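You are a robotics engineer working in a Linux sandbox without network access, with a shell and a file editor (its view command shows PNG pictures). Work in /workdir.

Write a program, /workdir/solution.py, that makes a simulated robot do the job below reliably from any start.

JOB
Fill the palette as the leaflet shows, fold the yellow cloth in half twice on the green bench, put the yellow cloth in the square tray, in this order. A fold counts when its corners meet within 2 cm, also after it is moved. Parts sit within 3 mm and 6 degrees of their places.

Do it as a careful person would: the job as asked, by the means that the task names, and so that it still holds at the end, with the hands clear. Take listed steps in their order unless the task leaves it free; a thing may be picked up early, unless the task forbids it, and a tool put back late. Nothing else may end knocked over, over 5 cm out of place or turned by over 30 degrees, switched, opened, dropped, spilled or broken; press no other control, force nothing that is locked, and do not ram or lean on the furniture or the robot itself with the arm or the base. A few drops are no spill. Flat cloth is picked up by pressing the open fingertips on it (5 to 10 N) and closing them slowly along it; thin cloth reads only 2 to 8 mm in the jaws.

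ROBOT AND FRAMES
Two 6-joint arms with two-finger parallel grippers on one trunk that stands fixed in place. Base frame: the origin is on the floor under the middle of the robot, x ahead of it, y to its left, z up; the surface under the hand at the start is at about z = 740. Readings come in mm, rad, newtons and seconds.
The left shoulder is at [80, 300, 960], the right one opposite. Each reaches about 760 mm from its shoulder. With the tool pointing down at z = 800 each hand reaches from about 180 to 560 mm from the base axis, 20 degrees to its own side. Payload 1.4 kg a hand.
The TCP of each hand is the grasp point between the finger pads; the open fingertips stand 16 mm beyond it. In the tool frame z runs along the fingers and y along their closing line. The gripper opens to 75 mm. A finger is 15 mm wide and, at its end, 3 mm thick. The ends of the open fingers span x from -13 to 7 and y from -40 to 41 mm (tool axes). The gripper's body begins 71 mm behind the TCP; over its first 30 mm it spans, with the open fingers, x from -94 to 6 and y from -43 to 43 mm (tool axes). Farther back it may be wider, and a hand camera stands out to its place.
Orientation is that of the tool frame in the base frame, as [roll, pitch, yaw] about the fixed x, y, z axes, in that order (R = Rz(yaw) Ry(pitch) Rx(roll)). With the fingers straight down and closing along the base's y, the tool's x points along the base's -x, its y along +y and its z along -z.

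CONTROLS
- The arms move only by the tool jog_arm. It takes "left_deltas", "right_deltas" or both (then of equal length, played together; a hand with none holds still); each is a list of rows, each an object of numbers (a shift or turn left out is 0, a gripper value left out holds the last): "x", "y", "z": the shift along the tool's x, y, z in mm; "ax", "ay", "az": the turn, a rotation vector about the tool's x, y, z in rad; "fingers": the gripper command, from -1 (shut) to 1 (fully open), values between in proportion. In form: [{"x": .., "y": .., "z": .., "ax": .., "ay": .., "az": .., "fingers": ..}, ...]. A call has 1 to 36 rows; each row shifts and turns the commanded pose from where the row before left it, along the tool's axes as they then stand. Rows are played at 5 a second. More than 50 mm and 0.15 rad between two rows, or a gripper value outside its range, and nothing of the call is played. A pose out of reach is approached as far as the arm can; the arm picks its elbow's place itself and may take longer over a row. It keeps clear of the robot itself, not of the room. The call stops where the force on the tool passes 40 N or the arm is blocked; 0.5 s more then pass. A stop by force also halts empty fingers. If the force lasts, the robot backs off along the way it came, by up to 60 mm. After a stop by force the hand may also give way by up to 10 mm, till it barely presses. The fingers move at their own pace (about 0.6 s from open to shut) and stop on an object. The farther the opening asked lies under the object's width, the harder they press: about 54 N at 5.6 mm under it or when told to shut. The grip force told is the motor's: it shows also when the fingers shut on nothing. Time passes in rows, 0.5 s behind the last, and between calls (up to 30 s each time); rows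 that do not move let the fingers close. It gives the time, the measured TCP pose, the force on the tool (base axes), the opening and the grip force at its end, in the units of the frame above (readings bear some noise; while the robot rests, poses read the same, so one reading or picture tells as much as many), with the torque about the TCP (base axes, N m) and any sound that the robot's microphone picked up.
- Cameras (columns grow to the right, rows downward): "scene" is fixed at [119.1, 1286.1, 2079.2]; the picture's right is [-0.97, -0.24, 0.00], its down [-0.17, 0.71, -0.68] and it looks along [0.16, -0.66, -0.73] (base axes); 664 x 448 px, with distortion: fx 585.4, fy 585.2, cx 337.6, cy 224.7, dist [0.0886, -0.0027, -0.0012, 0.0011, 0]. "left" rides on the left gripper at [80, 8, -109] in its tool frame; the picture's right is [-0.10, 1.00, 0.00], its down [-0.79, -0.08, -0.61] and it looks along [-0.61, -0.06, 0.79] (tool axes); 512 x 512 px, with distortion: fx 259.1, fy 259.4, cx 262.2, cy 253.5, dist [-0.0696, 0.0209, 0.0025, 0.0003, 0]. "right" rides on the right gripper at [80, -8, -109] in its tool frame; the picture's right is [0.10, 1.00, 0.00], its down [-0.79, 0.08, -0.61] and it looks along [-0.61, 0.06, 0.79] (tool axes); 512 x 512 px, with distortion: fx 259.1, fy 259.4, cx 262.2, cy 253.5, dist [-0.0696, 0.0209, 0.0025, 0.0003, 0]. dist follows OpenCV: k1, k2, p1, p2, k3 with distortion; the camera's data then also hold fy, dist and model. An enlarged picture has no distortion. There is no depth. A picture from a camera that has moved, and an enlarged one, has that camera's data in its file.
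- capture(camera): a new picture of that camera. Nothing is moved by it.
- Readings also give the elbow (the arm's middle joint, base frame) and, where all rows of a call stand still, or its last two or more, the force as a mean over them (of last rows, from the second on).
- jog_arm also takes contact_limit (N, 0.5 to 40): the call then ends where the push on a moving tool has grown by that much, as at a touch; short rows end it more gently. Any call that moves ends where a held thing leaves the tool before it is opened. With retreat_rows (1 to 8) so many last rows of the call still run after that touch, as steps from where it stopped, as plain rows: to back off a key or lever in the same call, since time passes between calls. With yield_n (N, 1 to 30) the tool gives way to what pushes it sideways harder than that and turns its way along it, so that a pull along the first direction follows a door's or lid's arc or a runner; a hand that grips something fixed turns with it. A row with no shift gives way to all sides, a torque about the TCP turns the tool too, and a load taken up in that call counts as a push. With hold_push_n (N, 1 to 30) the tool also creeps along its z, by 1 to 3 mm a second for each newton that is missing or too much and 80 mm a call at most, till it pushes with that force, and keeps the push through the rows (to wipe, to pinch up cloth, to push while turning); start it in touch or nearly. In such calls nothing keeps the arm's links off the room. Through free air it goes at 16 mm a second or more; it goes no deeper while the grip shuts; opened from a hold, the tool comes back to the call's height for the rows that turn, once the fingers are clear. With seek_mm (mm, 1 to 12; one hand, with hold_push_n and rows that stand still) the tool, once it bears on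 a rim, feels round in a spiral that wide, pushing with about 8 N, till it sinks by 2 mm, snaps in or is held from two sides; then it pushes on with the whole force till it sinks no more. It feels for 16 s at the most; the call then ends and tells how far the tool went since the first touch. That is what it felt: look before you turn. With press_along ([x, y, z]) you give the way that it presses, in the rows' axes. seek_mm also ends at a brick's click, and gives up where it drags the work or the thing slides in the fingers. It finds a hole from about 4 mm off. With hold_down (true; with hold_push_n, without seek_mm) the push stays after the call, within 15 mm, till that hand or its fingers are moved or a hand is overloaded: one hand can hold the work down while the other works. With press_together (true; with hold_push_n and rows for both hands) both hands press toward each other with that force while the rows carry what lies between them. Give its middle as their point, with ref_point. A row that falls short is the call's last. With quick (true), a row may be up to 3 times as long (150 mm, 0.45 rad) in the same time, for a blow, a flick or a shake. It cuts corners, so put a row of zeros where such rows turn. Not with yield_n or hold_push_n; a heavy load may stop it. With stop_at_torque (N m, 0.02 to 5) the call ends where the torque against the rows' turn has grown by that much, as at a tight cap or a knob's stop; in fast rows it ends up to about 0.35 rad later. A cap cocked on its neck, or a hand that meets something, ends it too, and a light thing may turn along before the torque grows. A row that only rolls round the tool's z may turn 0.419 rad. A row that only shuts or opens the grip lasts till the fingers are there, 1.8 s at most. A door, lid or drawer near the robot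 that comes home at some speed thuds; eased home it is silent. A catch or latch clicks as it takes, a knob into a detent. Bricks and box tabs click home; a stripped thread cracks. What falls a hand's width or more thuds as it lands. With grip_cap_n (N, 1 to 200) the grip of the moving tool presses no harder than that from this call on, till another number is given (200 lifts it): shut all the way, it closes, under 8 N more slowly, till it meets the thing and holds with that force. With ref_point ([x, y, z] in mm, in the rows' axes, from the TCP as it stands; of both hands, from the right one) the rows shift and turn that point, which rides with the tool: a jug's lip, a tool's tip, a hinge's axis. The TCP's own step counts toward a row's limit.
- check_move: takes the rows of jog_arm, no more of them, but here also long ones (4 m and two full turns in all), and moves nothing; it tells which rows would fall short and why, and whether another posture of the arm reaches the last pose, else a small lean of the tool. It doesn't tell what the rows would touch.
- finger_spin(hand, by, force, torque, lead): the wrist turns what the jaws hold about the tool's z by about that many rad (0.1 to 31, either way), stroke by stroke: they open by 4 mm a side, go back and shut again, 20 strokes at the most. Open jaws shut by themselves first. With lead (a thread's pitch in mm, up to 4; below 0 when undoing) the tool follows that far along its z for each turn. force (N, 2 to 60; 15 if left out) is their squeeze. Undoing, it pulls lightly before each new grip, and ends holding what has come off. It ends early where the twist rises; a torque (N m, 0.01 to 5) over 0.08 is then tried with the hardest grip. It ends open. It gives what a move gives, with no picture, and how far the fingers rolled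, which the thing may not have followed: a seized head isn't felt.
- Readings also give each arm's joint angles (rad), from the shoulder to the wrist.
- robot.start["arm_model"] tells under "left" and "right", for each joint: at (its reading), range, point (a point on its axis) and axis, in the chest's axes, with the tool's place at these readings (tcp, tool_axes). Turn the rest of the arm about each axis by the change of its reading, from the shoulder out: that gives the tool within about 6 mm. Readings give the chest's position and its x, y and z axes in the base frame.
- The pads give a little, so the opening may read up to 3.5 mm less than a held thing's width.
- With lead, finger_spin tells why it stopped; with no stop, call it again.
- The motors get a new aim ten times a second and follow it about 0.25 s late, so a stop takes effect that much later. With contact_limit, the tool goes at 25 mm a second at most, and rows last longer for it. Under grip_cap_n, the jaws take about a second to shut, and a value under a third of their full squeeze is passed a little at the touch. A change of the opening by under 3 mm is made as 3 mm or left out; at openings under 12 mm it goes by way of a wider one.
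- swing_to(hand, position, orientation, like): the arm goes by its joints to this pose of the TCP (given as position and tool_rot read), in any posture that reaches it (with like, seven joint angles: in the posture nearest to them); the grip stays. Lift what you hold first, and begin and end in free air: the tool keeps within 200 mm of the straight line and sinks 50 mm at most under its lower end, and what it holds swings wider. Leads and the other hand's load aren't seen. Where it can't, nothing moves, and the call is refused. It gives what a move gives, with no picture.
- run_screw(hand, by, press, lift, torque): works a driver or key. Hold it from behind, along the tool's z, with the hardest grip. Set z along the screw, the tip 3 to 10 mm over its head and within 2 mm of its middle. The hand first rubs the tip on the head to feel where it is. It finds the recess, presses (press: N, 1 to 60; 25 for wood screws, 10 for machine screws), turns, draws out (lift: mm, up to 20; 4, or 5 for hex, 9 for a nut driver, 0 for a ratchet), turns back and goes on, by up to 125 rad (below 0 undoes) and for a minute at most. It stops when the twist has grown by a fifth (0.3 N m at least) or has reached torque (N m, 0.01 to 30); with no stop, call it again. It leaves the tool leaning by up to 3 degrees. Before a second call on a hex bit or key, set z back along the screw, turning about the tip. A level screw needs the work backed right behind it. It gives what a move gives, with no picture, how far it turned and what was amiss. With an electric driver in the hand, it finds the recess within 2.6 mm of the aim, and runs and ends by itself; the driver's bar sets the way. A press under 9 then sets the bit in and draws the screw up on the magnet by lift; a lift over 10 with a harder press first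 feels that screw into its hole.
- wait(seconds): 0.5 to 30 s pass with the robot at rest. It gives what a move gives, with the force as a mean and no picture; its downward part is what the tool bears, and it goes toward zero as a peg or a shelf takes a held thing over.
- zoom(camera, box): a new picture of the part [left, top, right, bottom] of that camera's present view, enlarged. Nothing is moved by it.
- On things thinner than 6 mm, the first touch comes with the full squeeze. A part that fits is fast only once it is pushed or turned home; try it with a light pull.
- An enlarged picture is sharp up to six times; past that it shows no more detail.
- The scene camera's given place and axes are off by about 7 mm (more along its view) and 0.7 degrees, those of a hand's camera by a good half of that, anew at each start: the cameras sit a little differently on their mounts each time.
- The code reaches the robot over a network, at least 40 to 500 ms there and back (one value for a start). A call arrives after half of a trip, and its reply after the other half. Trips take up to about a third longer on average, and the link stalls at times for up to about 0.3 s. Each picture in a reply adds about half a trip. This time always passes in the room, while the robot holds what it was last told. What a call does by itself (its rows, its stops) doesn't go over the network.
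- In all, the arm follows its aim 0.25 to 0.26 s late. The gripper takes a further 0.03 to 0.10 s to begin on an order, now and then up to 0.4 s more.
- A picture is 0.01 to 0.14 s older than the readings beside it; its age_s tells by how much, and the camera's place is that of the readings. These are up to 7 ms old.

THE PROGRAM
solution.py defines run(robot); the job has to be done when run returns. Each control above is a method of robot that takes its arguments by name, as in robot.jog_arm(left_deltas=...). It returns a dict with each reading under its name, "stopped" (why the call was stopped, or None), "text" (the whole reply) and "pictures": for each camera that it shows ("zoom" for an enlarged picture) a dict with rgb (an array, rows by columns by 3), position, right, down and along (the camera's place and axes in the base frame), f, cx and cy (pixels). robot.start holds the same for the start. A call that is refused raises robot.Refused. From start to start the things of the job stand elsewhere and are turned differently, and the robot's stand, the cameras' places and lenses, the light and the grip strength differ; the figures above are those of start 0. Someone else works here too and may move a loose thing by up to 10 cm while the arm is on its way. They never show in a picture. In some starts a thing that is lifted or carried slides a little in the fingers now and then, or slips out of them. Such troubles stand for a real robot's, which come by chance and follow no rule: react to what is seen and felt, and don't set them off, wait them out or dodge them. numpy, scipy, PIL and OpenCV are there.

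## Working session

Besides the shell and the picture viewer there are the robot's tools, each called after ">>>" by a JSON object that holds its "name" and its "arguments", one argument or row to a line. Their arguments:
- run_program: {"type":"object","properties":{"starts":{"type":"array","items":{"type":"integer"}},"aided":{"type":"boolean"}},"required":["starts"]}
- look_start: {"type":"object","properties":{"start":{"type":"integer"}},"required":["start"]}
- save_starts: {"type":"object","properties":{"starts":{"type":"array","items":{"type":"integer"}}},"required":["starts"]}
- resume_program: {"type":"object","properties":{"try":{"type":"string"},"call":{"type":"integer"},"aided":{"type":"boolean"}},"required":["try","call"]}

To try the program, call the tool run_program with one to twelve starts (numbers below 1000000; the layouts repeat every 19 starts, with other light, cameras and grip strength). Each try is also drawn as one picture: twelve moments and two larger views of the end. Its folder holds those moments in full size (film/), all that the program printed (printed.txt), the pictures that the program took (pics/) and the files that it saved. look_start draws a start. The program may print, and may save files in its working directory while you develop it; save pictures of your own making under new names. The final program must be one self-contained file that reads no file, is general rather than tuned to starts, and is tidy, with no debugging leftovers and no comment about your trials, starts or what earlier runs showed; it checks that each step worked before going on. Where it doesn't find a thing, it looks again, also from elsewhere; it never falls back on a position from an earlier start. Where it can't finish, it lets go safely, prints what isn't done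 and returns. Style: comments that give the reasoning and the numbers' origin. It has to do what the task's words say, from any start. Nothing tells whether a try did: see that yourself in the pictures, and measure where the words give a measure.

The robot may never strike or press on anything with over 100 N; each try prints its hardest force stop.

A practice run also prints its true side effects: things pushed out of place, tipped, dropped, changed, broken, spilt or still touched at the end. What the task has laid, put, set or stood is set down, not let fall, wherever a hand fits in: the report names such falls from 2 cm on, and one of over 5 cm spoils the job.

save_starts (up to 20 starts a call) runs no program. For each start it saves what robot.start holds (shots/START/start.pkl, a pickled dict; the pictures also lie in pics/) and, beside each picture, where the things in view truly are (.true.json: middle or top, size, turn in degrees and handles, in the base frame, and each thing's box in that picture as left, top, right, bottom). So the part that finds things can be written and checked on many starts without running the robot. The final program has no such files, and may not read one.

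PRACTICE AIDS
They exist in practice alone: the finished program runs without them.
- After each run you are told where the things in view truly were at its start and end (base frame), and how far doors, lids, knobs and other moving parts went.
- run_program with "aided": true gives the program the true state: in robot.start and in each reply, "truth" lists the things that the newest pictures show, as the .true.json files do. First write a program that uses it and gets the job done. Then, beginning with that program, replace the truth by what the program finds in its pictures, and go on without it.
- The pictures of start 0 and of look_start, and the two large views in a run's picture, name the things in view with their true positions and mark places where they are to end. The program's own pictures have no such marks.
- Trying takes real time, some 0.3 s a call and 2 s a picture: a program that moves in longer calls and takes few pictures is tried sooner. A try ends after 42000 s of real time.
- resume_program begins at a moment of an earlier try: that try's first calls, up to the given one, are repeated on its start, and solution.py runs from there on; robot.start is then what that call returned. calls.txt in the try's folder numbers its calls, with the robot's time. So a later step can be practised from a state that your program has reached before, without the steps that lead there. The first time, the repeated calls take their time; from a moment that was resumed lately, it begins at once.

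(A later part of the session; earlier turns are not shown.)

```bash
cd /workdir && cat exp/dev.py exp/cl.py exp/tr.py mk.sh src/50_tray.py
```

```text
# ---- dev helpers
import pickle,time,os,traceback
np.set_printoptions(precision=1,suppress=True,linewidth=200)
LOG=[]; TAG=['']; TRUTH={}; LIMIT=[900,3,3000]; TROUBLES=[0]; T0=time.time()
class Spy:
    def __init__(s,robot): s.r=robot; s.start=robot.start; s.Refused=robot.Refused; s.time=robot.start.get('time',0); s.note(robot.start); s.last=robot.start
    def note(s,r):
        for t in r.get('truth') or []:
            if 'centre' in t: TRUTH[t['name']]=t
        s.time=r.get('time',s.time); s.last=r
        if 'time' in r: s.reading=r
    def __getattr__(s,n):
        f=getattr(s.r,n)
        def g(**k):
            s.calls=s.__dict__.get('calls',0)+1
            if s.time-s.start.get('time',0)>LIMIT[0] or time.time()-T0>LIMIT[2]: raise KeyboardInterrupt('watchdog time')
            if TROUBLES[0]>LIMIT[1]: raise KeyboardInterrupt('watchdog troubles')
            r=f(**k); s.note(r)
            if 'time' in r and 'yellow cloth' in TRUTH: print(s.calls,TAG[0],r['time'],r['left_position'],r['right_position'],r['left_gripper_width'],r['right_gripper_width'],r['left_ft_force'][2],r['right_ft_force'][2],TRUTH['yellow cloth']['own_corners'],file=open('trace.txt','a'))
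            odd=[x for x in r if len(x)>22 and 'joint' not in x and 'times' not in x]
            if odd or r.get('stopped'): note('  call',s.calls,n,r.get('stopped'),[(x,r[x]) for x in odd])
            return r
        return g
_look=Rig.look
def look(self,arm,*a):
    v=_look(self,arm,*a)
    LOG.append(dict(cam=arm.name,tag=TAG[0],pic=dict(rgb=v.rgb,f=v.focal[0],fy=v.focal[1],cx=v.centre[0],cy=v.centre[1],dist=v.dist),read=v.read,width=v.width,errors=arm.errors.copy(),given=arm.given_mount,wb=arm.white_balance,
        truth={k:dict(t) for k,t in TRUTH.items()},time=self.robot.time,call=self.robot.__dict__.get('calls',0),poses={a.name:a.pose for a in self.arms},widths={a.name:a.width for a in self.arms}))
    v.index=len(LOG)-1
    return v
Rig.look=look
def save(**k): pickle.dump(LOG,open('log.pkl','wb')); pickle.dump(k,open('state.pkl','wb'))
def true_pose(name):
    t=TRUTH[name]; return pose(t['centre'],rot_z(t['yaw']*DEG))
START=int(os.path.basename(os.getcwd()).split('start')[-1].split('_')[0]) if 'start' in os.path.basename(os.getcwd()) else -1
def setup(robot,fresh=False):
    "rig with the calibration cached for this start"
    robot=Spy(robot); f=f'/workdir/cal/{START}.pkl'
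    if os.path.exists(f) and not fresh:
        c=pickle.load(open(f,'rb'))
        if 'left' not in robot.start.get('pictures',{}) or 'right' not in robot.start['pictures']:
            robot.start=dict(robot.wait(seconds=.5)); robot.start['pictures']={n:dict(p,rgb=np.zeros((512,512,3),'u1')) for n,p in c['pics'].items()}
        rig=Rig(robot)
        for a in rig.arms: a.given_mount=c[a.name]['given']; a.set_errors(c[a.name]['errors']); a.white_balance=c[a.name]['wb']
        return rig,c['pal']
    rig=Rig(robot); TAG[0]='cal'; pal=calibrate(rig)
    pics={n:{k:v for k,v in robot.start['pictures'][n].items() if k!='rgb'} for n in ('left','right')}
    c={a.name:dict(given=a.given_mount,errors=a.errors,wb=a.white_balance) for a in rig.arms}|dict(pal=pal,pics=pics)
    pickle.dump(c,open('cal.pkl','wb'))
    try: pickle.dump(c,open(f,'wb'))
    except Exception as e: print('cannot cache',e)
    return rig,pal
def scene(rig,box=None,tag=None):
    p=(rig.robot.capture(camera='scene')['pictures']['scene'] if box is None else rig.robot.zoom(camera='scene',box=box)['pictures']['zoom'])
    LOG.append(dict(cam='scene',tag=tag or TAG[0],pic=p,truth={k:dict(t) for k,t in TRUTH.items()},time=rig.robot.time,call=rig.robot.calls))
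def scene_at(rig,p,size=500,tag=None):
    c=rig.robot.start['pictures'].get('scene') or pickle.load(open(f'/workdir/shots/{START}/start.pkl','rb'))['pictures']['scene']
    q=apply(inverse(camera_pose(c)),p); u=q[:2]/q[2]*c['f']+[c['cx'],c['cy']]; h=size/2/q[2]*c['f']
    u=np.clip(u,h,[664-h,448-h]); scene(rig,[int(u[0]-h),int(u[1]-h),int(u[0]+h),int(u[1]+h)],tag)
def own(): return np.array(TRUTH['yellow cloth']['own_corners'])
def run(robot):
    t0=time.time(); rig=None
    try:
        rig,pal=setup(robot); main(rig,pal)
    except (Exception,KeyboardInterrupt) as e:
        tb=traceback.extract_tb(e.__traceback__); print('EXC',repr(e)[:150],[(f.name,f.lineno) for f in tb][1:])
    finally:
        save(**STATE); print('real',round(time.time()-t0),rig and rig.robot.time)
STATE={}
def note(*a):
    TROUBLES[0]+=str(a[0]).startswith('TROUBLE'); print(*a,file=open('notes.txt','a'))
def pan_errs(pans):
    o=[]
    for p in pans:
        tn=min([k for k in TRUTH if 'paint' in k],key=lambda k:norm(p.middle-TRUTH[k]['centre'])); u=TRUTH[tn]
        o.append(f"{p.hue}/{tn.split()[0]} {p.middle-u['centre']} {np.arccos(p.pose[2,2])/DEG:.0f}/{u['tilt']} {p.shade:.2f}")
    return o
def report(tag):
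    C=own(); t=TRUTH['yellow cloth']; D=sorted(norm(C[i]-C[j]) for i in range(4) for j in range(i))
    note(tag,C.astype(int).tolist(),'d',np.round(D).astype(int),t['lies_open'],t['top_z'])
    return D
def DEV_PANS(points):
    return np.any([norm(points[...,:2]-t['centre'][:2])<18 for k,t in TRUTH.items() if 'paint' in k],axis=0)
def see(F,mid):
    F.cloth=c=see_cloth(F.rig,mid); f=c.frame(); report('SEEN')
    note('  area %.2f'%(c.area/SIDE**2),c.whole,norm(f-np.roll(f,1,0)),'call',F.rig.robot.calls,'log',len(LOG),'t',F.rig.robot.time)
    for k in c.corners: note('    ',k.point[:2],'h %.0f doubt %.1f true %.0f'%(k.height,k.doubt,norm(own()[:,:2]-k.point[:2]).min()))
    return c
import json
RNG=np.random.default_rng(START+1000*int(os.path.basename(os.getcwd())[:3]) if START>=0 else 0)
def DEV_PINCH(layers,corner):
    o,w=[[(-6,42),(8,32),(8,44)],[(-10,46),(8,40)],None,[(-12,62),(8,50)]][layers-1][RNG.integers(3 if layers==1 else 2)]
    return o,w,float(RNG.choice([5,9]))
def DEV_TRIAL(arm,corner,point,inward,**k):
    C=own(); s=np.sign(arm.pose[:3,1]@inward) or 1; H=apply(inverse(arm.pose),C)*[1,s,1]; H=H[np.argsort(norm(H))][:k['layers']]
    k=dict(k,tag=TAG[0],arm=arm.name[0],x=point[0],y=point[1],doubt=corner.doubt,w1=arm.width,log=len(LOG)-1)
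    k={a:(round(float(b),1) if not isinstance(b,str) else b) for a,b in k.items()}; k['held']=H.round().astype(int).tolist()
    print(json.dumps(k),file=open('trials.txt','a')); note('  pinch',k['arm'],k['outer'],k['open'],k['force'],'w',k['w0'],k['w1'],k['held'])
class TrueCorner:
    def __init__(s,p,mid): s.point=at_height(p,BENCH); s.inward=unit(at_height(mid-p,0)); s.height=0; s.doubt=0
def true_flat():
    C=own(); S=norm(C-np.roll(C,1,0)); m=C.mean(0)
    if S.min()<275 or TRUTH['yellow cloth']['lies_open']<0.92 or C[:,2].max()>756: return None
    C=sorted(C,key=lambda c:heading(c-m))
    return [TrueCorner(c,m) for c in C] if abs(heading(C[1]-C[0]))<0.3 else None
def tilt_of(arm,way):
    y=arm.pose[:3,1]; return np.arcsin(y[2]*np.sign(y@way))/DEG
def pose_for(F,arm,p,way,tilt,yaw=None,lean=None):
    "fingertips at p, closing along way, outer finger lower by tilt degrees"
    c=[(cost if lean is None else abs(np.arcsin(T[:3,2]@level(yaw_of(T)))-lean),T) for cost,T in stances(F.bench,arm,p,heading(way)) if yaw is None or level(yaw_of(T))@level(yaw)>0]
    c=[(k,pitched(T,-way,tilt*DEG)) for k,T in c]
    return min([(k,T) for k,T in c if arm.slack(shifted(T,UP*40))>0.04],key=lambda x:x[0])[1]
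def trial(F,arm,point,way,opening=40,force=9,h=2.0,top=12,steps=(0,),beyond=6,follow=0.0,yaw=None,lean=None,corner=None,drop=True):
    "point: on the rim; h: how much lower the outer finger is kept (mm), up to `top` degrees"
    rig=F.rig; tilt=lambda w:min(top,np.arctan2(h,w+3)/DEG); pos=lambda p:pose_for(F,arm,p,way,tilt(opening),yaw,lean)
    T=pos(point+way*(opening/2-beyond))
    rig.move(arm,above(arm,BENCH+70),above(arm,BENCH+70,T),above(arm,BENCH+42,T),opening=opening)
    view=rig.look(arm,point,170); rim=outermost(view,point,-way,45,8) if beyond is not None else point
    T=pos(point+way*((rim-point)@way+opening/2-beyond)); before=own()
    def rep(tag,pic=True):
        note('   ',tag,'slid',tips_of(arm.pose)-tips_of(T),'tilt %.1f'%tilt_of(arm,way),'w',arm.width,'F',arm.force,(own()-before).astype(int).tolist(),'log',len(LOG))
        if pic: rig.moved=False; rig.look(arm,tips_of(arm.pose),130)
    note('TRIAL',arm.name,point,rim,'open',opening,'force',force,'h',h,'top',top,'follow',follow,'lean',round(np.arccos(-T[2,2]),2),'yaw',round(yaw_of(T)/DEG),'log',len(LOG)-1)
    over=shifted(T,UP*14); rig.move(arm,over,step=20); rig.settle({arm:over},1.5,1)
    rig.play({arm:[shifted(T,-UP*2)]},step=6,loaded=True)
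    down=[float(v) for v in T[:3,:3].T@-UP]; axis=T[:3,:3].T@np.cross(UP,-way); inw=T[:3,:3].T@way
    row=lambda w,turn=0,go=0:dict(zip(('ax','ay','az','x','y','z','fingers'),map(float,[*(axis*turn*DEG),*(inw*go),finger_command(w)])))
    rig.send({arm:[row(opening)]*8},hold_push_n=force,press_along=down); rep('pressed',False)
    w=opening; now=tilt_of(arm,way)
    for to in steps:
        rows=[row(w,tilt(w)-now),row(w)] if w==opening else []; now=tilt(w)
        for v in np.linspace(w,to,int((w-to)/4)+1)[1:]:
            rows.append(row(v,tilt(v)-now,follow*(w-v)/2)); now=tilt(v); w=v
        rig.send({arm:rows+[row(w)]},hold_push_n=force,press_along=down,ref_point=[0.,0.,16.]); rep('shut',to>0)
    arm.opening,arm.aim=0,arm.read; start=at_height(tips_of(arm.pose),BENCH)
    rig.move(arm,above(arm,BENCH+35,shifted(arm.pose,way*5)),step=15); rep('up'); note('    held',[p for p in apply(inverse(arm.pose),own()).astype(int).tolist() if norm(np.array(p))<90])
    if drop:
        rig.move(arm,shifted(arm.pose,-UP*24-way*5),step=12); F.let_go([arm]); report('    after')
#!/bin/sh
# dev build: sources + dev helpers + experiment
cd /workdir; cat src/[1-8]*.py exp/dev.py exp/cl.py "$@" > solution.py; python3 exp/names.py solution.py


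# ------------------------------------------------------------------ the tray

TRAY_HALF, TRAY_WALL = 110.0, 6.0
TRAY_FLOOR, TRAY_TOP = BENCH + 5, BENCH + 30


def find_tray(views):
    """The tray's pose at the height of its floor, turned by less than 45 degrees."""
    def shape(x, y):
        out = np.maximum(abs(x), abs(y)) - TRAY_HALF
        band, around = (out > -18) & (out < 0), (out >= 0) & (out < 18)
        return band / band.sum() - around / around.sum()

    # Upright walls stand where the pictures show wood both at their foot and at their top.
    grid = Bench.grid
    wood, other = np.zeros((2,) + grid.shape)
    for view in views:
        green, wooden, _ = materials(view)
        wood += view.from_above(wooden, grid, TRAY_TOP)
        other += np.maximum(view.from_above(green, grid, BENCH), view.from_above(green, grid, TRAY_TOP))
    score, T = match_shape(np.clip(wood, 0, 1) * np.clip(1 - other, 0, 1), grid, shape, 185, np.arange(-45, 45, 1.5) * DEG)
    if score < 0.55:
        raise Disturbed("the tray is nowhere to be seen")
    return shifted(T, UP * TRAY_FLOOR)


def slide_tray(rig, bench, tray, goal):
    """Takes the tray by its right wall, and slides it along the bench to another pose: sideways first, then in or out."""
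    arm = rig.right
    wall = at_height(apply(tray, [0, TRAY_WALL / 2 - TRAY_HALF, 0]), TRAY_TOP - 14)
    moves = [T @ inverse(tray) for T in (shifted(goal, [tray[0, 3] - goal[0, 3], 0, 0]), goal)]
    ways = [(cost, T) for cost, T in stances(bench, arm, wall, heading(tray[:3, 1]))
            if all(bench.allows(arm, move @ T, BENCH + 25, 0.04) for move in moves)]
    if not ways:
        raise Disturbed("the hand can't get at the tray")
    T = min(ways, key=lambda way: way[0])[1]
    rig.move(arm, above(arm), above(arm, BENCH + 90, T), shifted(T, UP * 30), opening=26)
    rig.settle({arm: shifted(T, UP * 30)}, 2, 2)
    rig.move(arm, T, step=10)
    rig.fingers([arm], 0)
    held = 2 < arm.width < 10
    if held:
        rig.move(arm, *[move @ T for move in moves], step=15)
    rig.fingers([arm], 22)
    rig.move(arm, shifted(arm.pose, UP * 30), above(arm), step=25)
    if not held:
        raise Disturbed("the jaws didn't close on the tray")
```

```bash
cd /workdir && ls runs | tail -14; grep -h -A0 "^room\|   hem\|  half\|DROPPED\|^FOLD1\|^  over\|   tips" runs/034_start{0,2,6,9,19,28}*/notes.txt | cut -c1-230; sed -n 1,60p src/30_calib.py | grep -n -A22 "def hand_is_clear"; cat exp/t5.py exp/fake.py
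```

```text
033_start7
033_start9
034_start0
034_start10
034_start13
034_start14
034_start19
034_start2
034_start21
034_start28
034_start4
034_start6
034_start7
034_start9
room [404.  30. 740.] tray [ 301. -294.  745.] 0.13 goal [ 371. -309.  745.] true [305.0, -291.0, 755.0] end -450
room [404.  30. 740.] tray [ 364. -312.  745.] 0.0 goal [ 371. -312.  745.] true [368.0, -311.0, 755.0] end -450
--
  half 125 154
--
  half 131 131
--
   hem [(array([290.7, 179.1, 753.4]), array([-0.3, -1.9,  1.4])), (array([ 287.3, -127.3,  745.6]), array([ 1.3, -0.3,  3.6]))] log 26
  over [[320, 172, 771], [311, -130, 766], [286, -127, 743], [291, 182, 752]] d [ 34  36 302 302 309 313] 0.47 781.0
   tips [array([320.3, 154.6, 763.7]), array([ 318. , -103.6,  764.6])]
DROPPED [[281, 172, 755], [286, -129, 743], [286, -127, 741], [288, 183, 747]] d [  3  15 299 301 310 312] 0.47 766.0
--
FOLD1 [[266, 163, 746], [286, -129, 743], [286, -127, 741], [286, 184, 752]] d [  3  30 291 293 311 313] 0.48 759.0
--
  over [[259, 155, 746], [275, 101, 782], [299, 31, 774], [289, 173, 752]] d [ 35  67  74  79 133 144] 0.28 784.0
   tips [array([298.6, 118. , 764. ]), array([369.9, 108. , 764.7])]
--
room [439.  30. 740.] tray [ 328. -216.  745.] 0.08 goal [ 371. -309.  745.] true [325.0, -214.0, 755.0] end -399
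room [439.  30. 740.] tray [ 367. -315.  745.] 0.0 goal [ 371. -315.  745.] true [363.0, -311.0, 755.0] end -399
--
  half 138 154
--
  half 134 133
--
   hem [(array([289.5, 176.1, 769.3]), array([7.5, 7.1, 8.3])), (array([ 270.6, -128.2,  733.5]), array([-0.4,  2.8, -8.5]))] log 26
--
   hem [(array([284.9, 173.5, 766.6]), array([5.9, 5.5, 5.6])), (array([ 277.1, -131.9,  738. ]), array([ 1.1,  1.1, -4. ]))] log 30
  over [[309, 180, 768], [299, -133, 772], [276, -133, 742], [280, 168, 761]] d [ 32  38 302 302 313 316] 0.47 787.0
   tips [array([313.4, 152.8, 770. ]), array([ 307.4, -112.1,  773. ])]
DROPPED [[295, 177, 747], [277, -134, 742], [275, -133, 741], [275, 173, 756]] d [  2  22 306 307 311 312] 0.47 768.0
--
FOLD1 [[295, 176, 747], [277, -134, 742], [275, -133, 741], [275, 172, 756]] d [  2  22 305 306 310 311] 0.47 769.0
--
  over [[288, 153, 746], [290, 121, 794], [285, 83, 760], [267, 157, 746]] d [21 51 58 64 71 77] 0.24 794.0
   tips [array([323.6, 129.2, 763.8]), array([388.3, 123.7, 765.9])]
--
   tips [ 368.1 -375.2  763.5] tray [ 367. -315.  745.] [363.0, -311.0, 755.0] w 3.4
--
room [439.  30. 740.] tray [ 328. -216.  745.] 0.08 goal [ 371. -309.  745.] true [325.0, -214.0, 755.0] end -399
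room [439.  30. 740.] tray [ 370. -315.  745.] 0.0 goal [ 371. -315.  745.] true [367.0, -312.0, 755.0] end -396
--
  half 151 154
--
  half 130 154
--
  half 129 132
--
   hem [(array([279.9, 174.9, 749.2]), array([-2.1, -3.1,  0.2])), (array([ 274.7, -126.9,  739.9]), array([ 1.7, -0.9, -2.1]))] log 36
  over [[314, 178, 777], [304, -123, 782], [273, -126, 742], [282, 179, 748]] d [ 43  51 301 305 305 309] 0.49 794.0
   tips [array([309.9, 151.6, 780.4]), array([ 304.7, -104.1,  780.2])]
DROPPED [[259, 168, 744], [283, -131, 741], [273, -126, 742], [281, 180, 745]] d [ 11  25 294 300 306 311] 0.51 757.0
--
FOLD1 [[259, 168, 744], [280, -135, 741], [273, -126, 741], [277, 181, 744]] d [ 11  22 294 304 307 316] 0.51 757.0
--
  over [[262, 163, 745], [276, 160, 773], [286, 68, 746], [280, 176, 745]] d [ 22  31  32  96  98 108] 0.25 779.0
   tips [array([306.2, 139.1, 763.4]), array([376.9, 132.6, 761.8])]
--
room [439.  30. 740.] tray [ 397. -240.  745.] -0.16 goal [ 371. -309.  745.] true [395.0, -236.0, 755.0] end -402
room [439.  30. 740.] tray [ 382. -306.  745.] -0.03 goal [ 371. -309.  745.] true [380.0, -304.0, 755.0] end -399
--
  half 134 154
--
  half 132 132
--
   hem [(array([269.9, 167.5, 741.7]), array([ 0.9, -1.5,  0.7])), (array([ 276.1, -137.8,  736.7]), array([-1.9,  2.2, -4.3]))] log 26
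  over [[302, 171, 756], [299, -140, 762], [278, -140, 741], [269, 169, 741]] d [ 30  36 309 311 311 312] 0.47 781.0
   tips [array([299.2, 146.1, 764.5]), array([ 304.4, -115.1,  763.5])]
DROPPED [[253, 165, 741], [282, -142, 746], [277, -140, 741], [269, 169, 741]] d [  7  16 306 308 309 311] 0.51 758.0
--
FOLD1 [[252, 165, 742], [273, -143, 742], [277, -140, 741], [269, 170, 741]] d [  5  18 306 309 310 313] 0.51 756.0
--
  over [[234, 134, 739], [257, 118, 777], [281, 38, 775], [267, 154, 741]] d [ 39  47  52  84 113 122] 0.29 787.0
   tips [array([287.9,  99.8, 765.3]), array([361.1,  98.2, 762.7])]
--
   tips [ 379.8 -364.   762.9] tray [ 382. -306.  745.] [380.0, -304.0, 755.0] w 7.9
--
room [439.  30. 740.] tray [ 337. -138.  745.] -0.05 goal [ 371. -309.  745.] true [339.0, -134.0, 755.0] end -399
room [439.  30. 740.] tray [ 358. -309.  745.] 0.0 goal [ 371. -309.  745.] true [361.0, -308.0, 755.0] end -399
--
  half 139 154
--
  half 132 132
--
   hem [(array([278.3, 180.6, 741.3]), array([-0.7, -0.4,  0.3])), (array([ 277.2, -125.7,  739.3]), array([ 0.2,  2.3, -1.7]))] log 26
  over [[309, 175, 785], [303, -129, 781], [277, -128, 741], [279, 181, 741]] d [ 48  54 304 308 309 313] 0.46 796.0
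   tips [array([310. , 156.4, 779.8]), array([ 309.6, -102.7,  780.2])]
DROPPED [[252, 171, 741], [267, -132, 741], [276, -128, 741], [279, 181, 741]] d [ 10  29 300 303 309 313] 0.51 757.0
--
FOLD1 [[250, 172, 741], [267, -132, 741], [276, -128, 741], [279, 181, 741]] d [ 10  30 301 304 309 313] 0.52 757.0
--
  over [[249, 156, 741], [254, 121, 771], [320, 33, 761], [283, 169, 741]] d [ 36  46  64 110 142 143] 0.28 788.0
   tips [array([286.9, 125.9, 763. ]), array([376.4, 116.7, 764.5])]
--
room [439.  30. 740.] tray [ 394. -240.  745.] -0.16 goal [ 371. -309.  745.] true [395.0, -236.0, 755.0] end -402
room [439.  30. 740.] tray [ 379. -309.  745.] -0.03 goal [ 371. -309.  745.] true [381.0, -304.0, 755.0] end -402
--
  half 136 154
--
  half 130 132
--
   hem [(array([300.9, 182.4, 757.8]), array([ 0.9,  1.4, -0.2])), (array([ 280.3, -124.2,  740.3]), array([ 1.3,  0.8, -0.7]))] log 26
  over [[329, 179, 766], [303, -125, 762], [279, -125, 741], [300, 180, 758]] d [ 30  32 305 305 306 309] 0.48 777.0
   tips [array([328.1, 157.3, 763. ]), array([ 310.7, -102.2,  763.4])]
DROPPED [[281, 177, 752], [286, -126, 745], [279, -125, 741], [296, 185, 751]] d [  8  17 302 303 311 311] 0.49 761.0
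--
FOLD1 [[274, 177, 749], [276, -119, 742], [277, -123, 741], [294, 186, 749]] d [  4  22 296 300 306 310] 0.49 758.0
--
  over [[256, 145, 747], [269, 101, 780], [320, -9, 771], [290, 168, 754]] d [ 42  57  75 122 168 180] 0.3 780.0
   tips [array([309.4,  96.4, 764.6]), array([382.6,  91.8, 762.4])]
--
room [404.  30. 740.] tray [ 304. -294.  745.] 0.13 goal [ 371. -309.  745.] true [305.0, -291.0, 755.0] end -450
room [404.  30. 740.] tray [ 361. -315.  745.] 0.0 goal [ 371. -315.  745.] true [362.0, -312.0, 755.0] end -450
--
  half 135 154
--
  half 133 132
--
   hem [(array([290.2, 171.7, 759.3]), array([4.2, 3.7, 4.3])), (array([ 281. , -135.4,  740.2]), array([-1. ,  2.6, -2.8]))] log 26
  over [[321, 173, 766], [304, -138, 772], [282, -138, 743], [286, 169, 754]] d [ 36  37 307 308 312 314] 0.46 787.0
   tips [array([319. , 147.5, 771.7]), array([ 311.1, -113.6,  772.3])]
DROPPED [[256, 162, 742], [279, -141, 743], [281, -137, 742], [285, 169, 754]] d [  5  32 300 304 306 310] 0.51 758.0
--
FOLD1 [[255, 162, 742], [272, -143, 741], [281, -137, 741], [283, 170, 753]] d [ 11  31 300 305 307 313] 0.51 758.0
--
  over [[250, 148, 745], [272, 107, 787], [349, 26, 753], [285, 156, 753]] d [ 37  61  63 117 145 157] 0.28 798.0
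   tips [array([308.8, 114.7, 771.3]), array([387.4, 109.9, 772.9])]
--
room [439.  30. 740.] tray [ 397. -240.  745.] -0.16 goal [ 371. -309.  745.] true [395.0, -236.0, 755.0] end -402
room [439.  30. 740.] tray [ 382. -306.  745.] -0.03 goal [ 371. -309.  745.] true [380.0, -304.0, 755.0] end -399
--
  half 134 154
--
  half 132 132
--
   hem [(array([269.9, 167.5, 741.7]), array([ 0.9, -1.5,  0.7])), (array([ 276.1, -137.8,  736.7]), array([-1.9,  2.2, -4.3]))] log 26
  over [[302, 171, 756], [299, -140, 762], [278, -140, 741], [269, 169, 741]] d [ 30  36 309 311 311 312] 0.47 781.0
   tips [array([299.2, 146.1, 764.5]), array([ 304.4, -115.1,  763.5])]
DROPPED [[253, 165, 741], [282, -142, 746], [277, -140, 741], [269, 169, 741]] d [  7  16 306 308 309 311] 0.51 758.0
--
FOLD1 [[252, 165, 742], [273, -143, 742], [277, -140, 741], [269, 170, 741]] d [  5  18 306 309 310 313] 0.51 756.0
--
  over [[234, 134, 739], [257, 118, 777], [281, 38, 775], [267, 154, 741]] d [ 39  47  52  84 113 122] 0.29 787.0
   tips [array([287.9,  99.8, 765.3]), array([361.1,  98.2, 762.7])]
--
   tips [ 379.8 -364.   762.9] tray [ 382. -306.  745.] [380.0, -304.0, 755.0] w 7.9
"kinematic dry run of plan v4 with hand-to-hand clearance: t5.py RUN:START[:y[:turn]] ..."
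import sys,os,re; sys.path.insert(0,'/workdir/exp'); from fake import *
from scipy.spatial import cKDTree
import itertools
def surf(P,n=7):
    P=np.array(P,float); out=[]
    from scipy.spatial import ConvexHull
    for t in ConvexHull(P).simplices:
        a,b,c=P[t]; m=int(max(np.linalg.norm(a-b),np.linalg.norm(a-c),np.linalg.norm(c-b))/n)+2
        out+=[a+(b-a)*i/m+(c-a)*j/m for i in range(m+1) for j in range(m+1-i)]
    return np.unique(np.round(np.array(out)/4)*4,axis=0)
box=lambda x,y,z:list(itertools.product(x,y,z))
for arg in sys.argv[1:]:
    run_,n,*rest=arg.split(':'); n=int(n)
    os.makedirs(f'/tmp/f/099_start{n}',exist_ok=True); os.chdir(f'/tmp/f/099_start{n}'); os.system('rm -f *')
    G={}; exec(compile(open('/workdir/solution.py').read(),'solution.py','exec'),G); globals().update({k:v for k,v in G.items() if k not in('G','n')})
    fk=Fake(n,G); rig,pal=setup(fk); fk.rig=rig; LIMIT[:]=[1e5,100,1e5]; Lf,R=rig.arms
    BODY=np.vstack([surf(box((-94,10),(-43,43),(-68,-101))),surf(box((-95,10),(-52,52),(-101,-170))),surf(box((10,100),(-30,30),(-92,-135))),surf(box((-95,5),(-45,45),(-170,-280)))]); FP=np.vstack([surf(f) for f in FINGER])
    worst={}
    def watch():
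        P=[apply(a.true_of(fk.T[a.name]),np.vstack([BODY]+[(FP+[0,fk.w[a.name]/2,0])*[1,s,1] for s in (-1,1)])) for a in rig.arms]
        w=norm(apply(fk.T['left'],-WRIST_TO_TCP)-apply(fk.T['right'],-WRIST_TO_TCP))
        d=cKDTree(P[0]).query(P[1],distance_upper_bound=99)[0].min() if w<400 else 99
        if d<int(os.environ.get('SHOW',0)):
            dd,ii=cKDTree(P[0]).query(P[1]); j=dd.argmin(); print('     ',rig.robot.calls,round(d),[(tips_of(a.true_of(fk.T[a.name])).round(),apply(inverse(a.true_of(fk.T[a.name])),p).round()) for a,p in zip(rig.arms,(P[0][ii[j]],P[1][j]))])
        for k,v in (('gap',d),('wrist',w),('x',min(p[p[:,2]<850,0].min(initial=999) for p in P))):
            if v<worst.get(k,(1e9,))[0]: worst[k]=(round(min(v,999)),rig.robot.calls)
    fk.watch=watch
    L=pickle.load(open(f'/workdir/runs/{run_}_start{n}/log.pkl','rb'))
    def mk(l):
        a=getattr(rig,l['cam']); r,w=a.read,a.width; a.read=l['read']; a.width=l['width']; v=View(l['pic'],a); a.read,a.width=r,w; return v
    txt=open(f'/workdir/runs/{run_}_start{n}/notes.txt').read(); ns=list(map(int,re.findall(r' log (\d+) t',txt))); TRUTH.update(L[ns[0]-1]['truth'])
    F=Folder(rig,pal); B=Bench([mk(l) for l in L[:6]],pal)
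    def attempt(name,f):
        t=fk.t; worst.clear()
        try: f(); print('  ',name,'ok',round(fk.t-t),worst)
        except Exception as e:
            print('  ',name,repr(e),[(x.name,x.lineno) for x in traceback.extract_tb(e.__traceback__)][2:])
    G['survey']=lambda *a:B; st=G['slide_tray']
    def st2(r,b,t,g): fk.shut=6; st(r,b,t,g); fk.shut=2; G['find_tray']=lambda v:g
    G['slide_tray']=st2
    attempt('room',F.make_room); print(n,F.place,F.tray_home[:3,3],F.tray[:3,3],round(F.bench.near),round(B.right_end),B.far[np.searchsorted(B.grid.low[1]+np.arange(len(B.far))*3,[-450,-350,-250,-100,0,100])])
    if rest: F.place[1]=float(rest[0])
    turn=float(rest[1]) if len(rest)>1 else 0
    F.cloth=Cloth([mk(l) for l in L[ns[0]-4:ns[0]]])
    def true(C): TRUTH['yellow cloth']=dict(TRUTH['yellow cloth'],own_corners=np.array(C).tolist())
    sq=lambda m,hx,hy,a=0:np.array([m+rot_z(a)@[x*hx,y*hy,0] for x,y in ((-1,-1),(1,-1),(1,1),(-1,1))])
    G['outermost']=lambda v,p,*a:p
    if not rest:
        attempt('clear',lambda:dev_clear(F))
        fk.poly=np.array([at_height(p,740) for p in F.cloth.grid.place(max(cv2.findContours(F.cloth.mask.astype('u1'),0,2)[0],key=len)[:,0])])
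        holds,way=F.pairs()[0]; g=F.grips_for(holds)
        Hold.moved_by=lambda s,v:np.zeros(3)
        attempt('take',lambda:F.take(g,holds)); attempt('lay',lambda:F.lay_out(F.hang(330),1)); attempt('lay-',lambda:F.lay_out(130,-1))
        fk.poly=sq(F.place-[15,0,0],152,152,.1); true(fk.poly[[3,0,1,2]]+[[0,0,0],[0,0,0],[0,0,9],[0,0,9]])
        def f1():
            F.cloth=see_cloth(rig,F.place); F.cloth.corner_near=lambda p,w:TrueCorner(p,F.place); h=F.near_edge(); F.take(F.grips_for(h),h); print(F.fold_once(F.hang(F.hem)))
        attempt('fold1',f1); attempt('patr',lambda:pat_ridge(F,[tips_of(a.pose) for a in rig.arms]))
    fk.poly=sq(at_height([F.hem+77+float(os.environ.get('DX',0)),F.place[1]],740),78,154,turn); true(fk.poly[[3,0,0,3]]); fk.shut=4; G['DEV_BOTH']=lambda:True
    os.system('rm -f notes.txt')
    attempt('fold2',lambda:(see(F,F.place-[70,0,0]),F.fold_again()))
    fk.poly=sq(at_height([F.hem+77,F.place[1]+77],740),78,78,turn); fk.shut=8; true(fk.poly[[3,3,3,3]])
    os.system('grep -h PLOUGH notes.txt | cut -c1-70')
    if not rest: attempt('pat',lambda:(rig.move(R,above(R),parked(R)),views(F,Lf,stack()),gather(F,stack(),np.array([0,1.,0]))))
    attempt('tray',lambda:(see(F,F.place+[-70,70,0]),F.put_in_tray()))
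    attempt('home',lambda:st(rig,B,F.tray,F.tray_home))
"kinematic stand-in for the robot, with a drawn flat cloth; catches crashes and reach problems offline"
import sys,os,pickle,numpy as np,cv2
from scipy.spatial.transform import Rotation
class Refused(Exception): pass
class Fake:
    Refused=Refused
    def __init__(s,n,G):
        s.G=G; s.start=pickle.load(open(f'/workdir/shots/{n}/start.pkl','rb')); s.t=0; s.T={}; s.w={}; s.mount={}; s.poly=None; s.shut=2.0; s.rig=None
        for a in ('left','right'):
            s.T[a]=G['pose'](s.start[a+'_position'],Rotation.from_euler('xyz',s.start[a+'_tool_rot']).as_matrix()); s.w[a]=75.
            s.mount[a]=G['inverse'](s.T[a])@G['camera_pose'](s.start['pictures'][a])
    def reply(s):
        r=dict(time=s.t,stopped=None,text='',pictures={})
        for a in s.T:
            r[a+'_position']=s.T[a][:3,3].round(1).tolist(); r[a+'_tool_rot']=Rotation.from_matrix(s.T[a][:3,:3]).as_euler('xyz').tolist(); r[a+'_gripper_width']=s.w[a]; r[a+'_ft_force']=[0,0,0]
        return r
    def wait(s,seconds): s.t+=seconds; return s.reply()
    def jog_arm(s,left_deltas=None,right_deltas=None,**k):
        G=s.G
        if left_deltas and right_deltas: assert len(left_deltas)==len(right_deltas)
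        for i in range(len(left_deltas or right_deltas)):
            if i and getattr(s,'watch',None): s.watch()
            for a,r in [(a,rows[i]) for a,rows in (('left',left_deltas),('right',right_deltas)) if rows]:
                p=[r.get(c,0) for c in 'xyz']; v=[r.get('a'+c,0) for c in 'xyz']; q=3 if k.get('quick') else 1; assert np.linalg.norm(p)<=50*q and np.linalg.norm(v)<=.15*q
                s.T[a]=s.T[a]@G['pose'](p,G['rot'](v))
                if 'fingers' in r: s.w[a]=max(s.shut,(r['fingers']+1)/2*75)
        s.t+=0.2*len(left_deltas or right_deltas)+.9; return s.reply()
    def capture(s,camera):
        G=s.G; p=dict(s.start['pictures'][camera]); 
        if camera!='scene':
            C=s.T[camera]@s.mount[camera]; p.update(position=C[:3,3],right=C[:3,0],down=C[:3,1],along=C[:3,2])
            arm=getattr(s.rig,camera); img=np.zeros((512,512,3),'u1'); img[:]=np.array([130,150,125])/arm.white_balance
            if s.poly is not None:
                P=np.vstack([np.linspace(a,b,30) for a,b in zip(s.poly,np.roll(s.poly,-1,0))]); loc=G['apply'](G['inverse'](arm.true_of(s.T[camera])@arm.mount),P)
                cv2.fillPoly(img,[arm.lens.pixels(loc).clip(-3000,3000).round().astype('i4')],[int(x) for x in (np.array([220,180,40])/arm.white_balance).clip(0,255)])
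            p['rgb']=img
        s.t+=.3; return dict(pictures={camera:p},stopped=None,text='')
    def zoom(s,camera,box):
        p=s.capture(camera)['pictures'][camera]; return dict(pictures={'zoom':p},stopped=None,text='')
```

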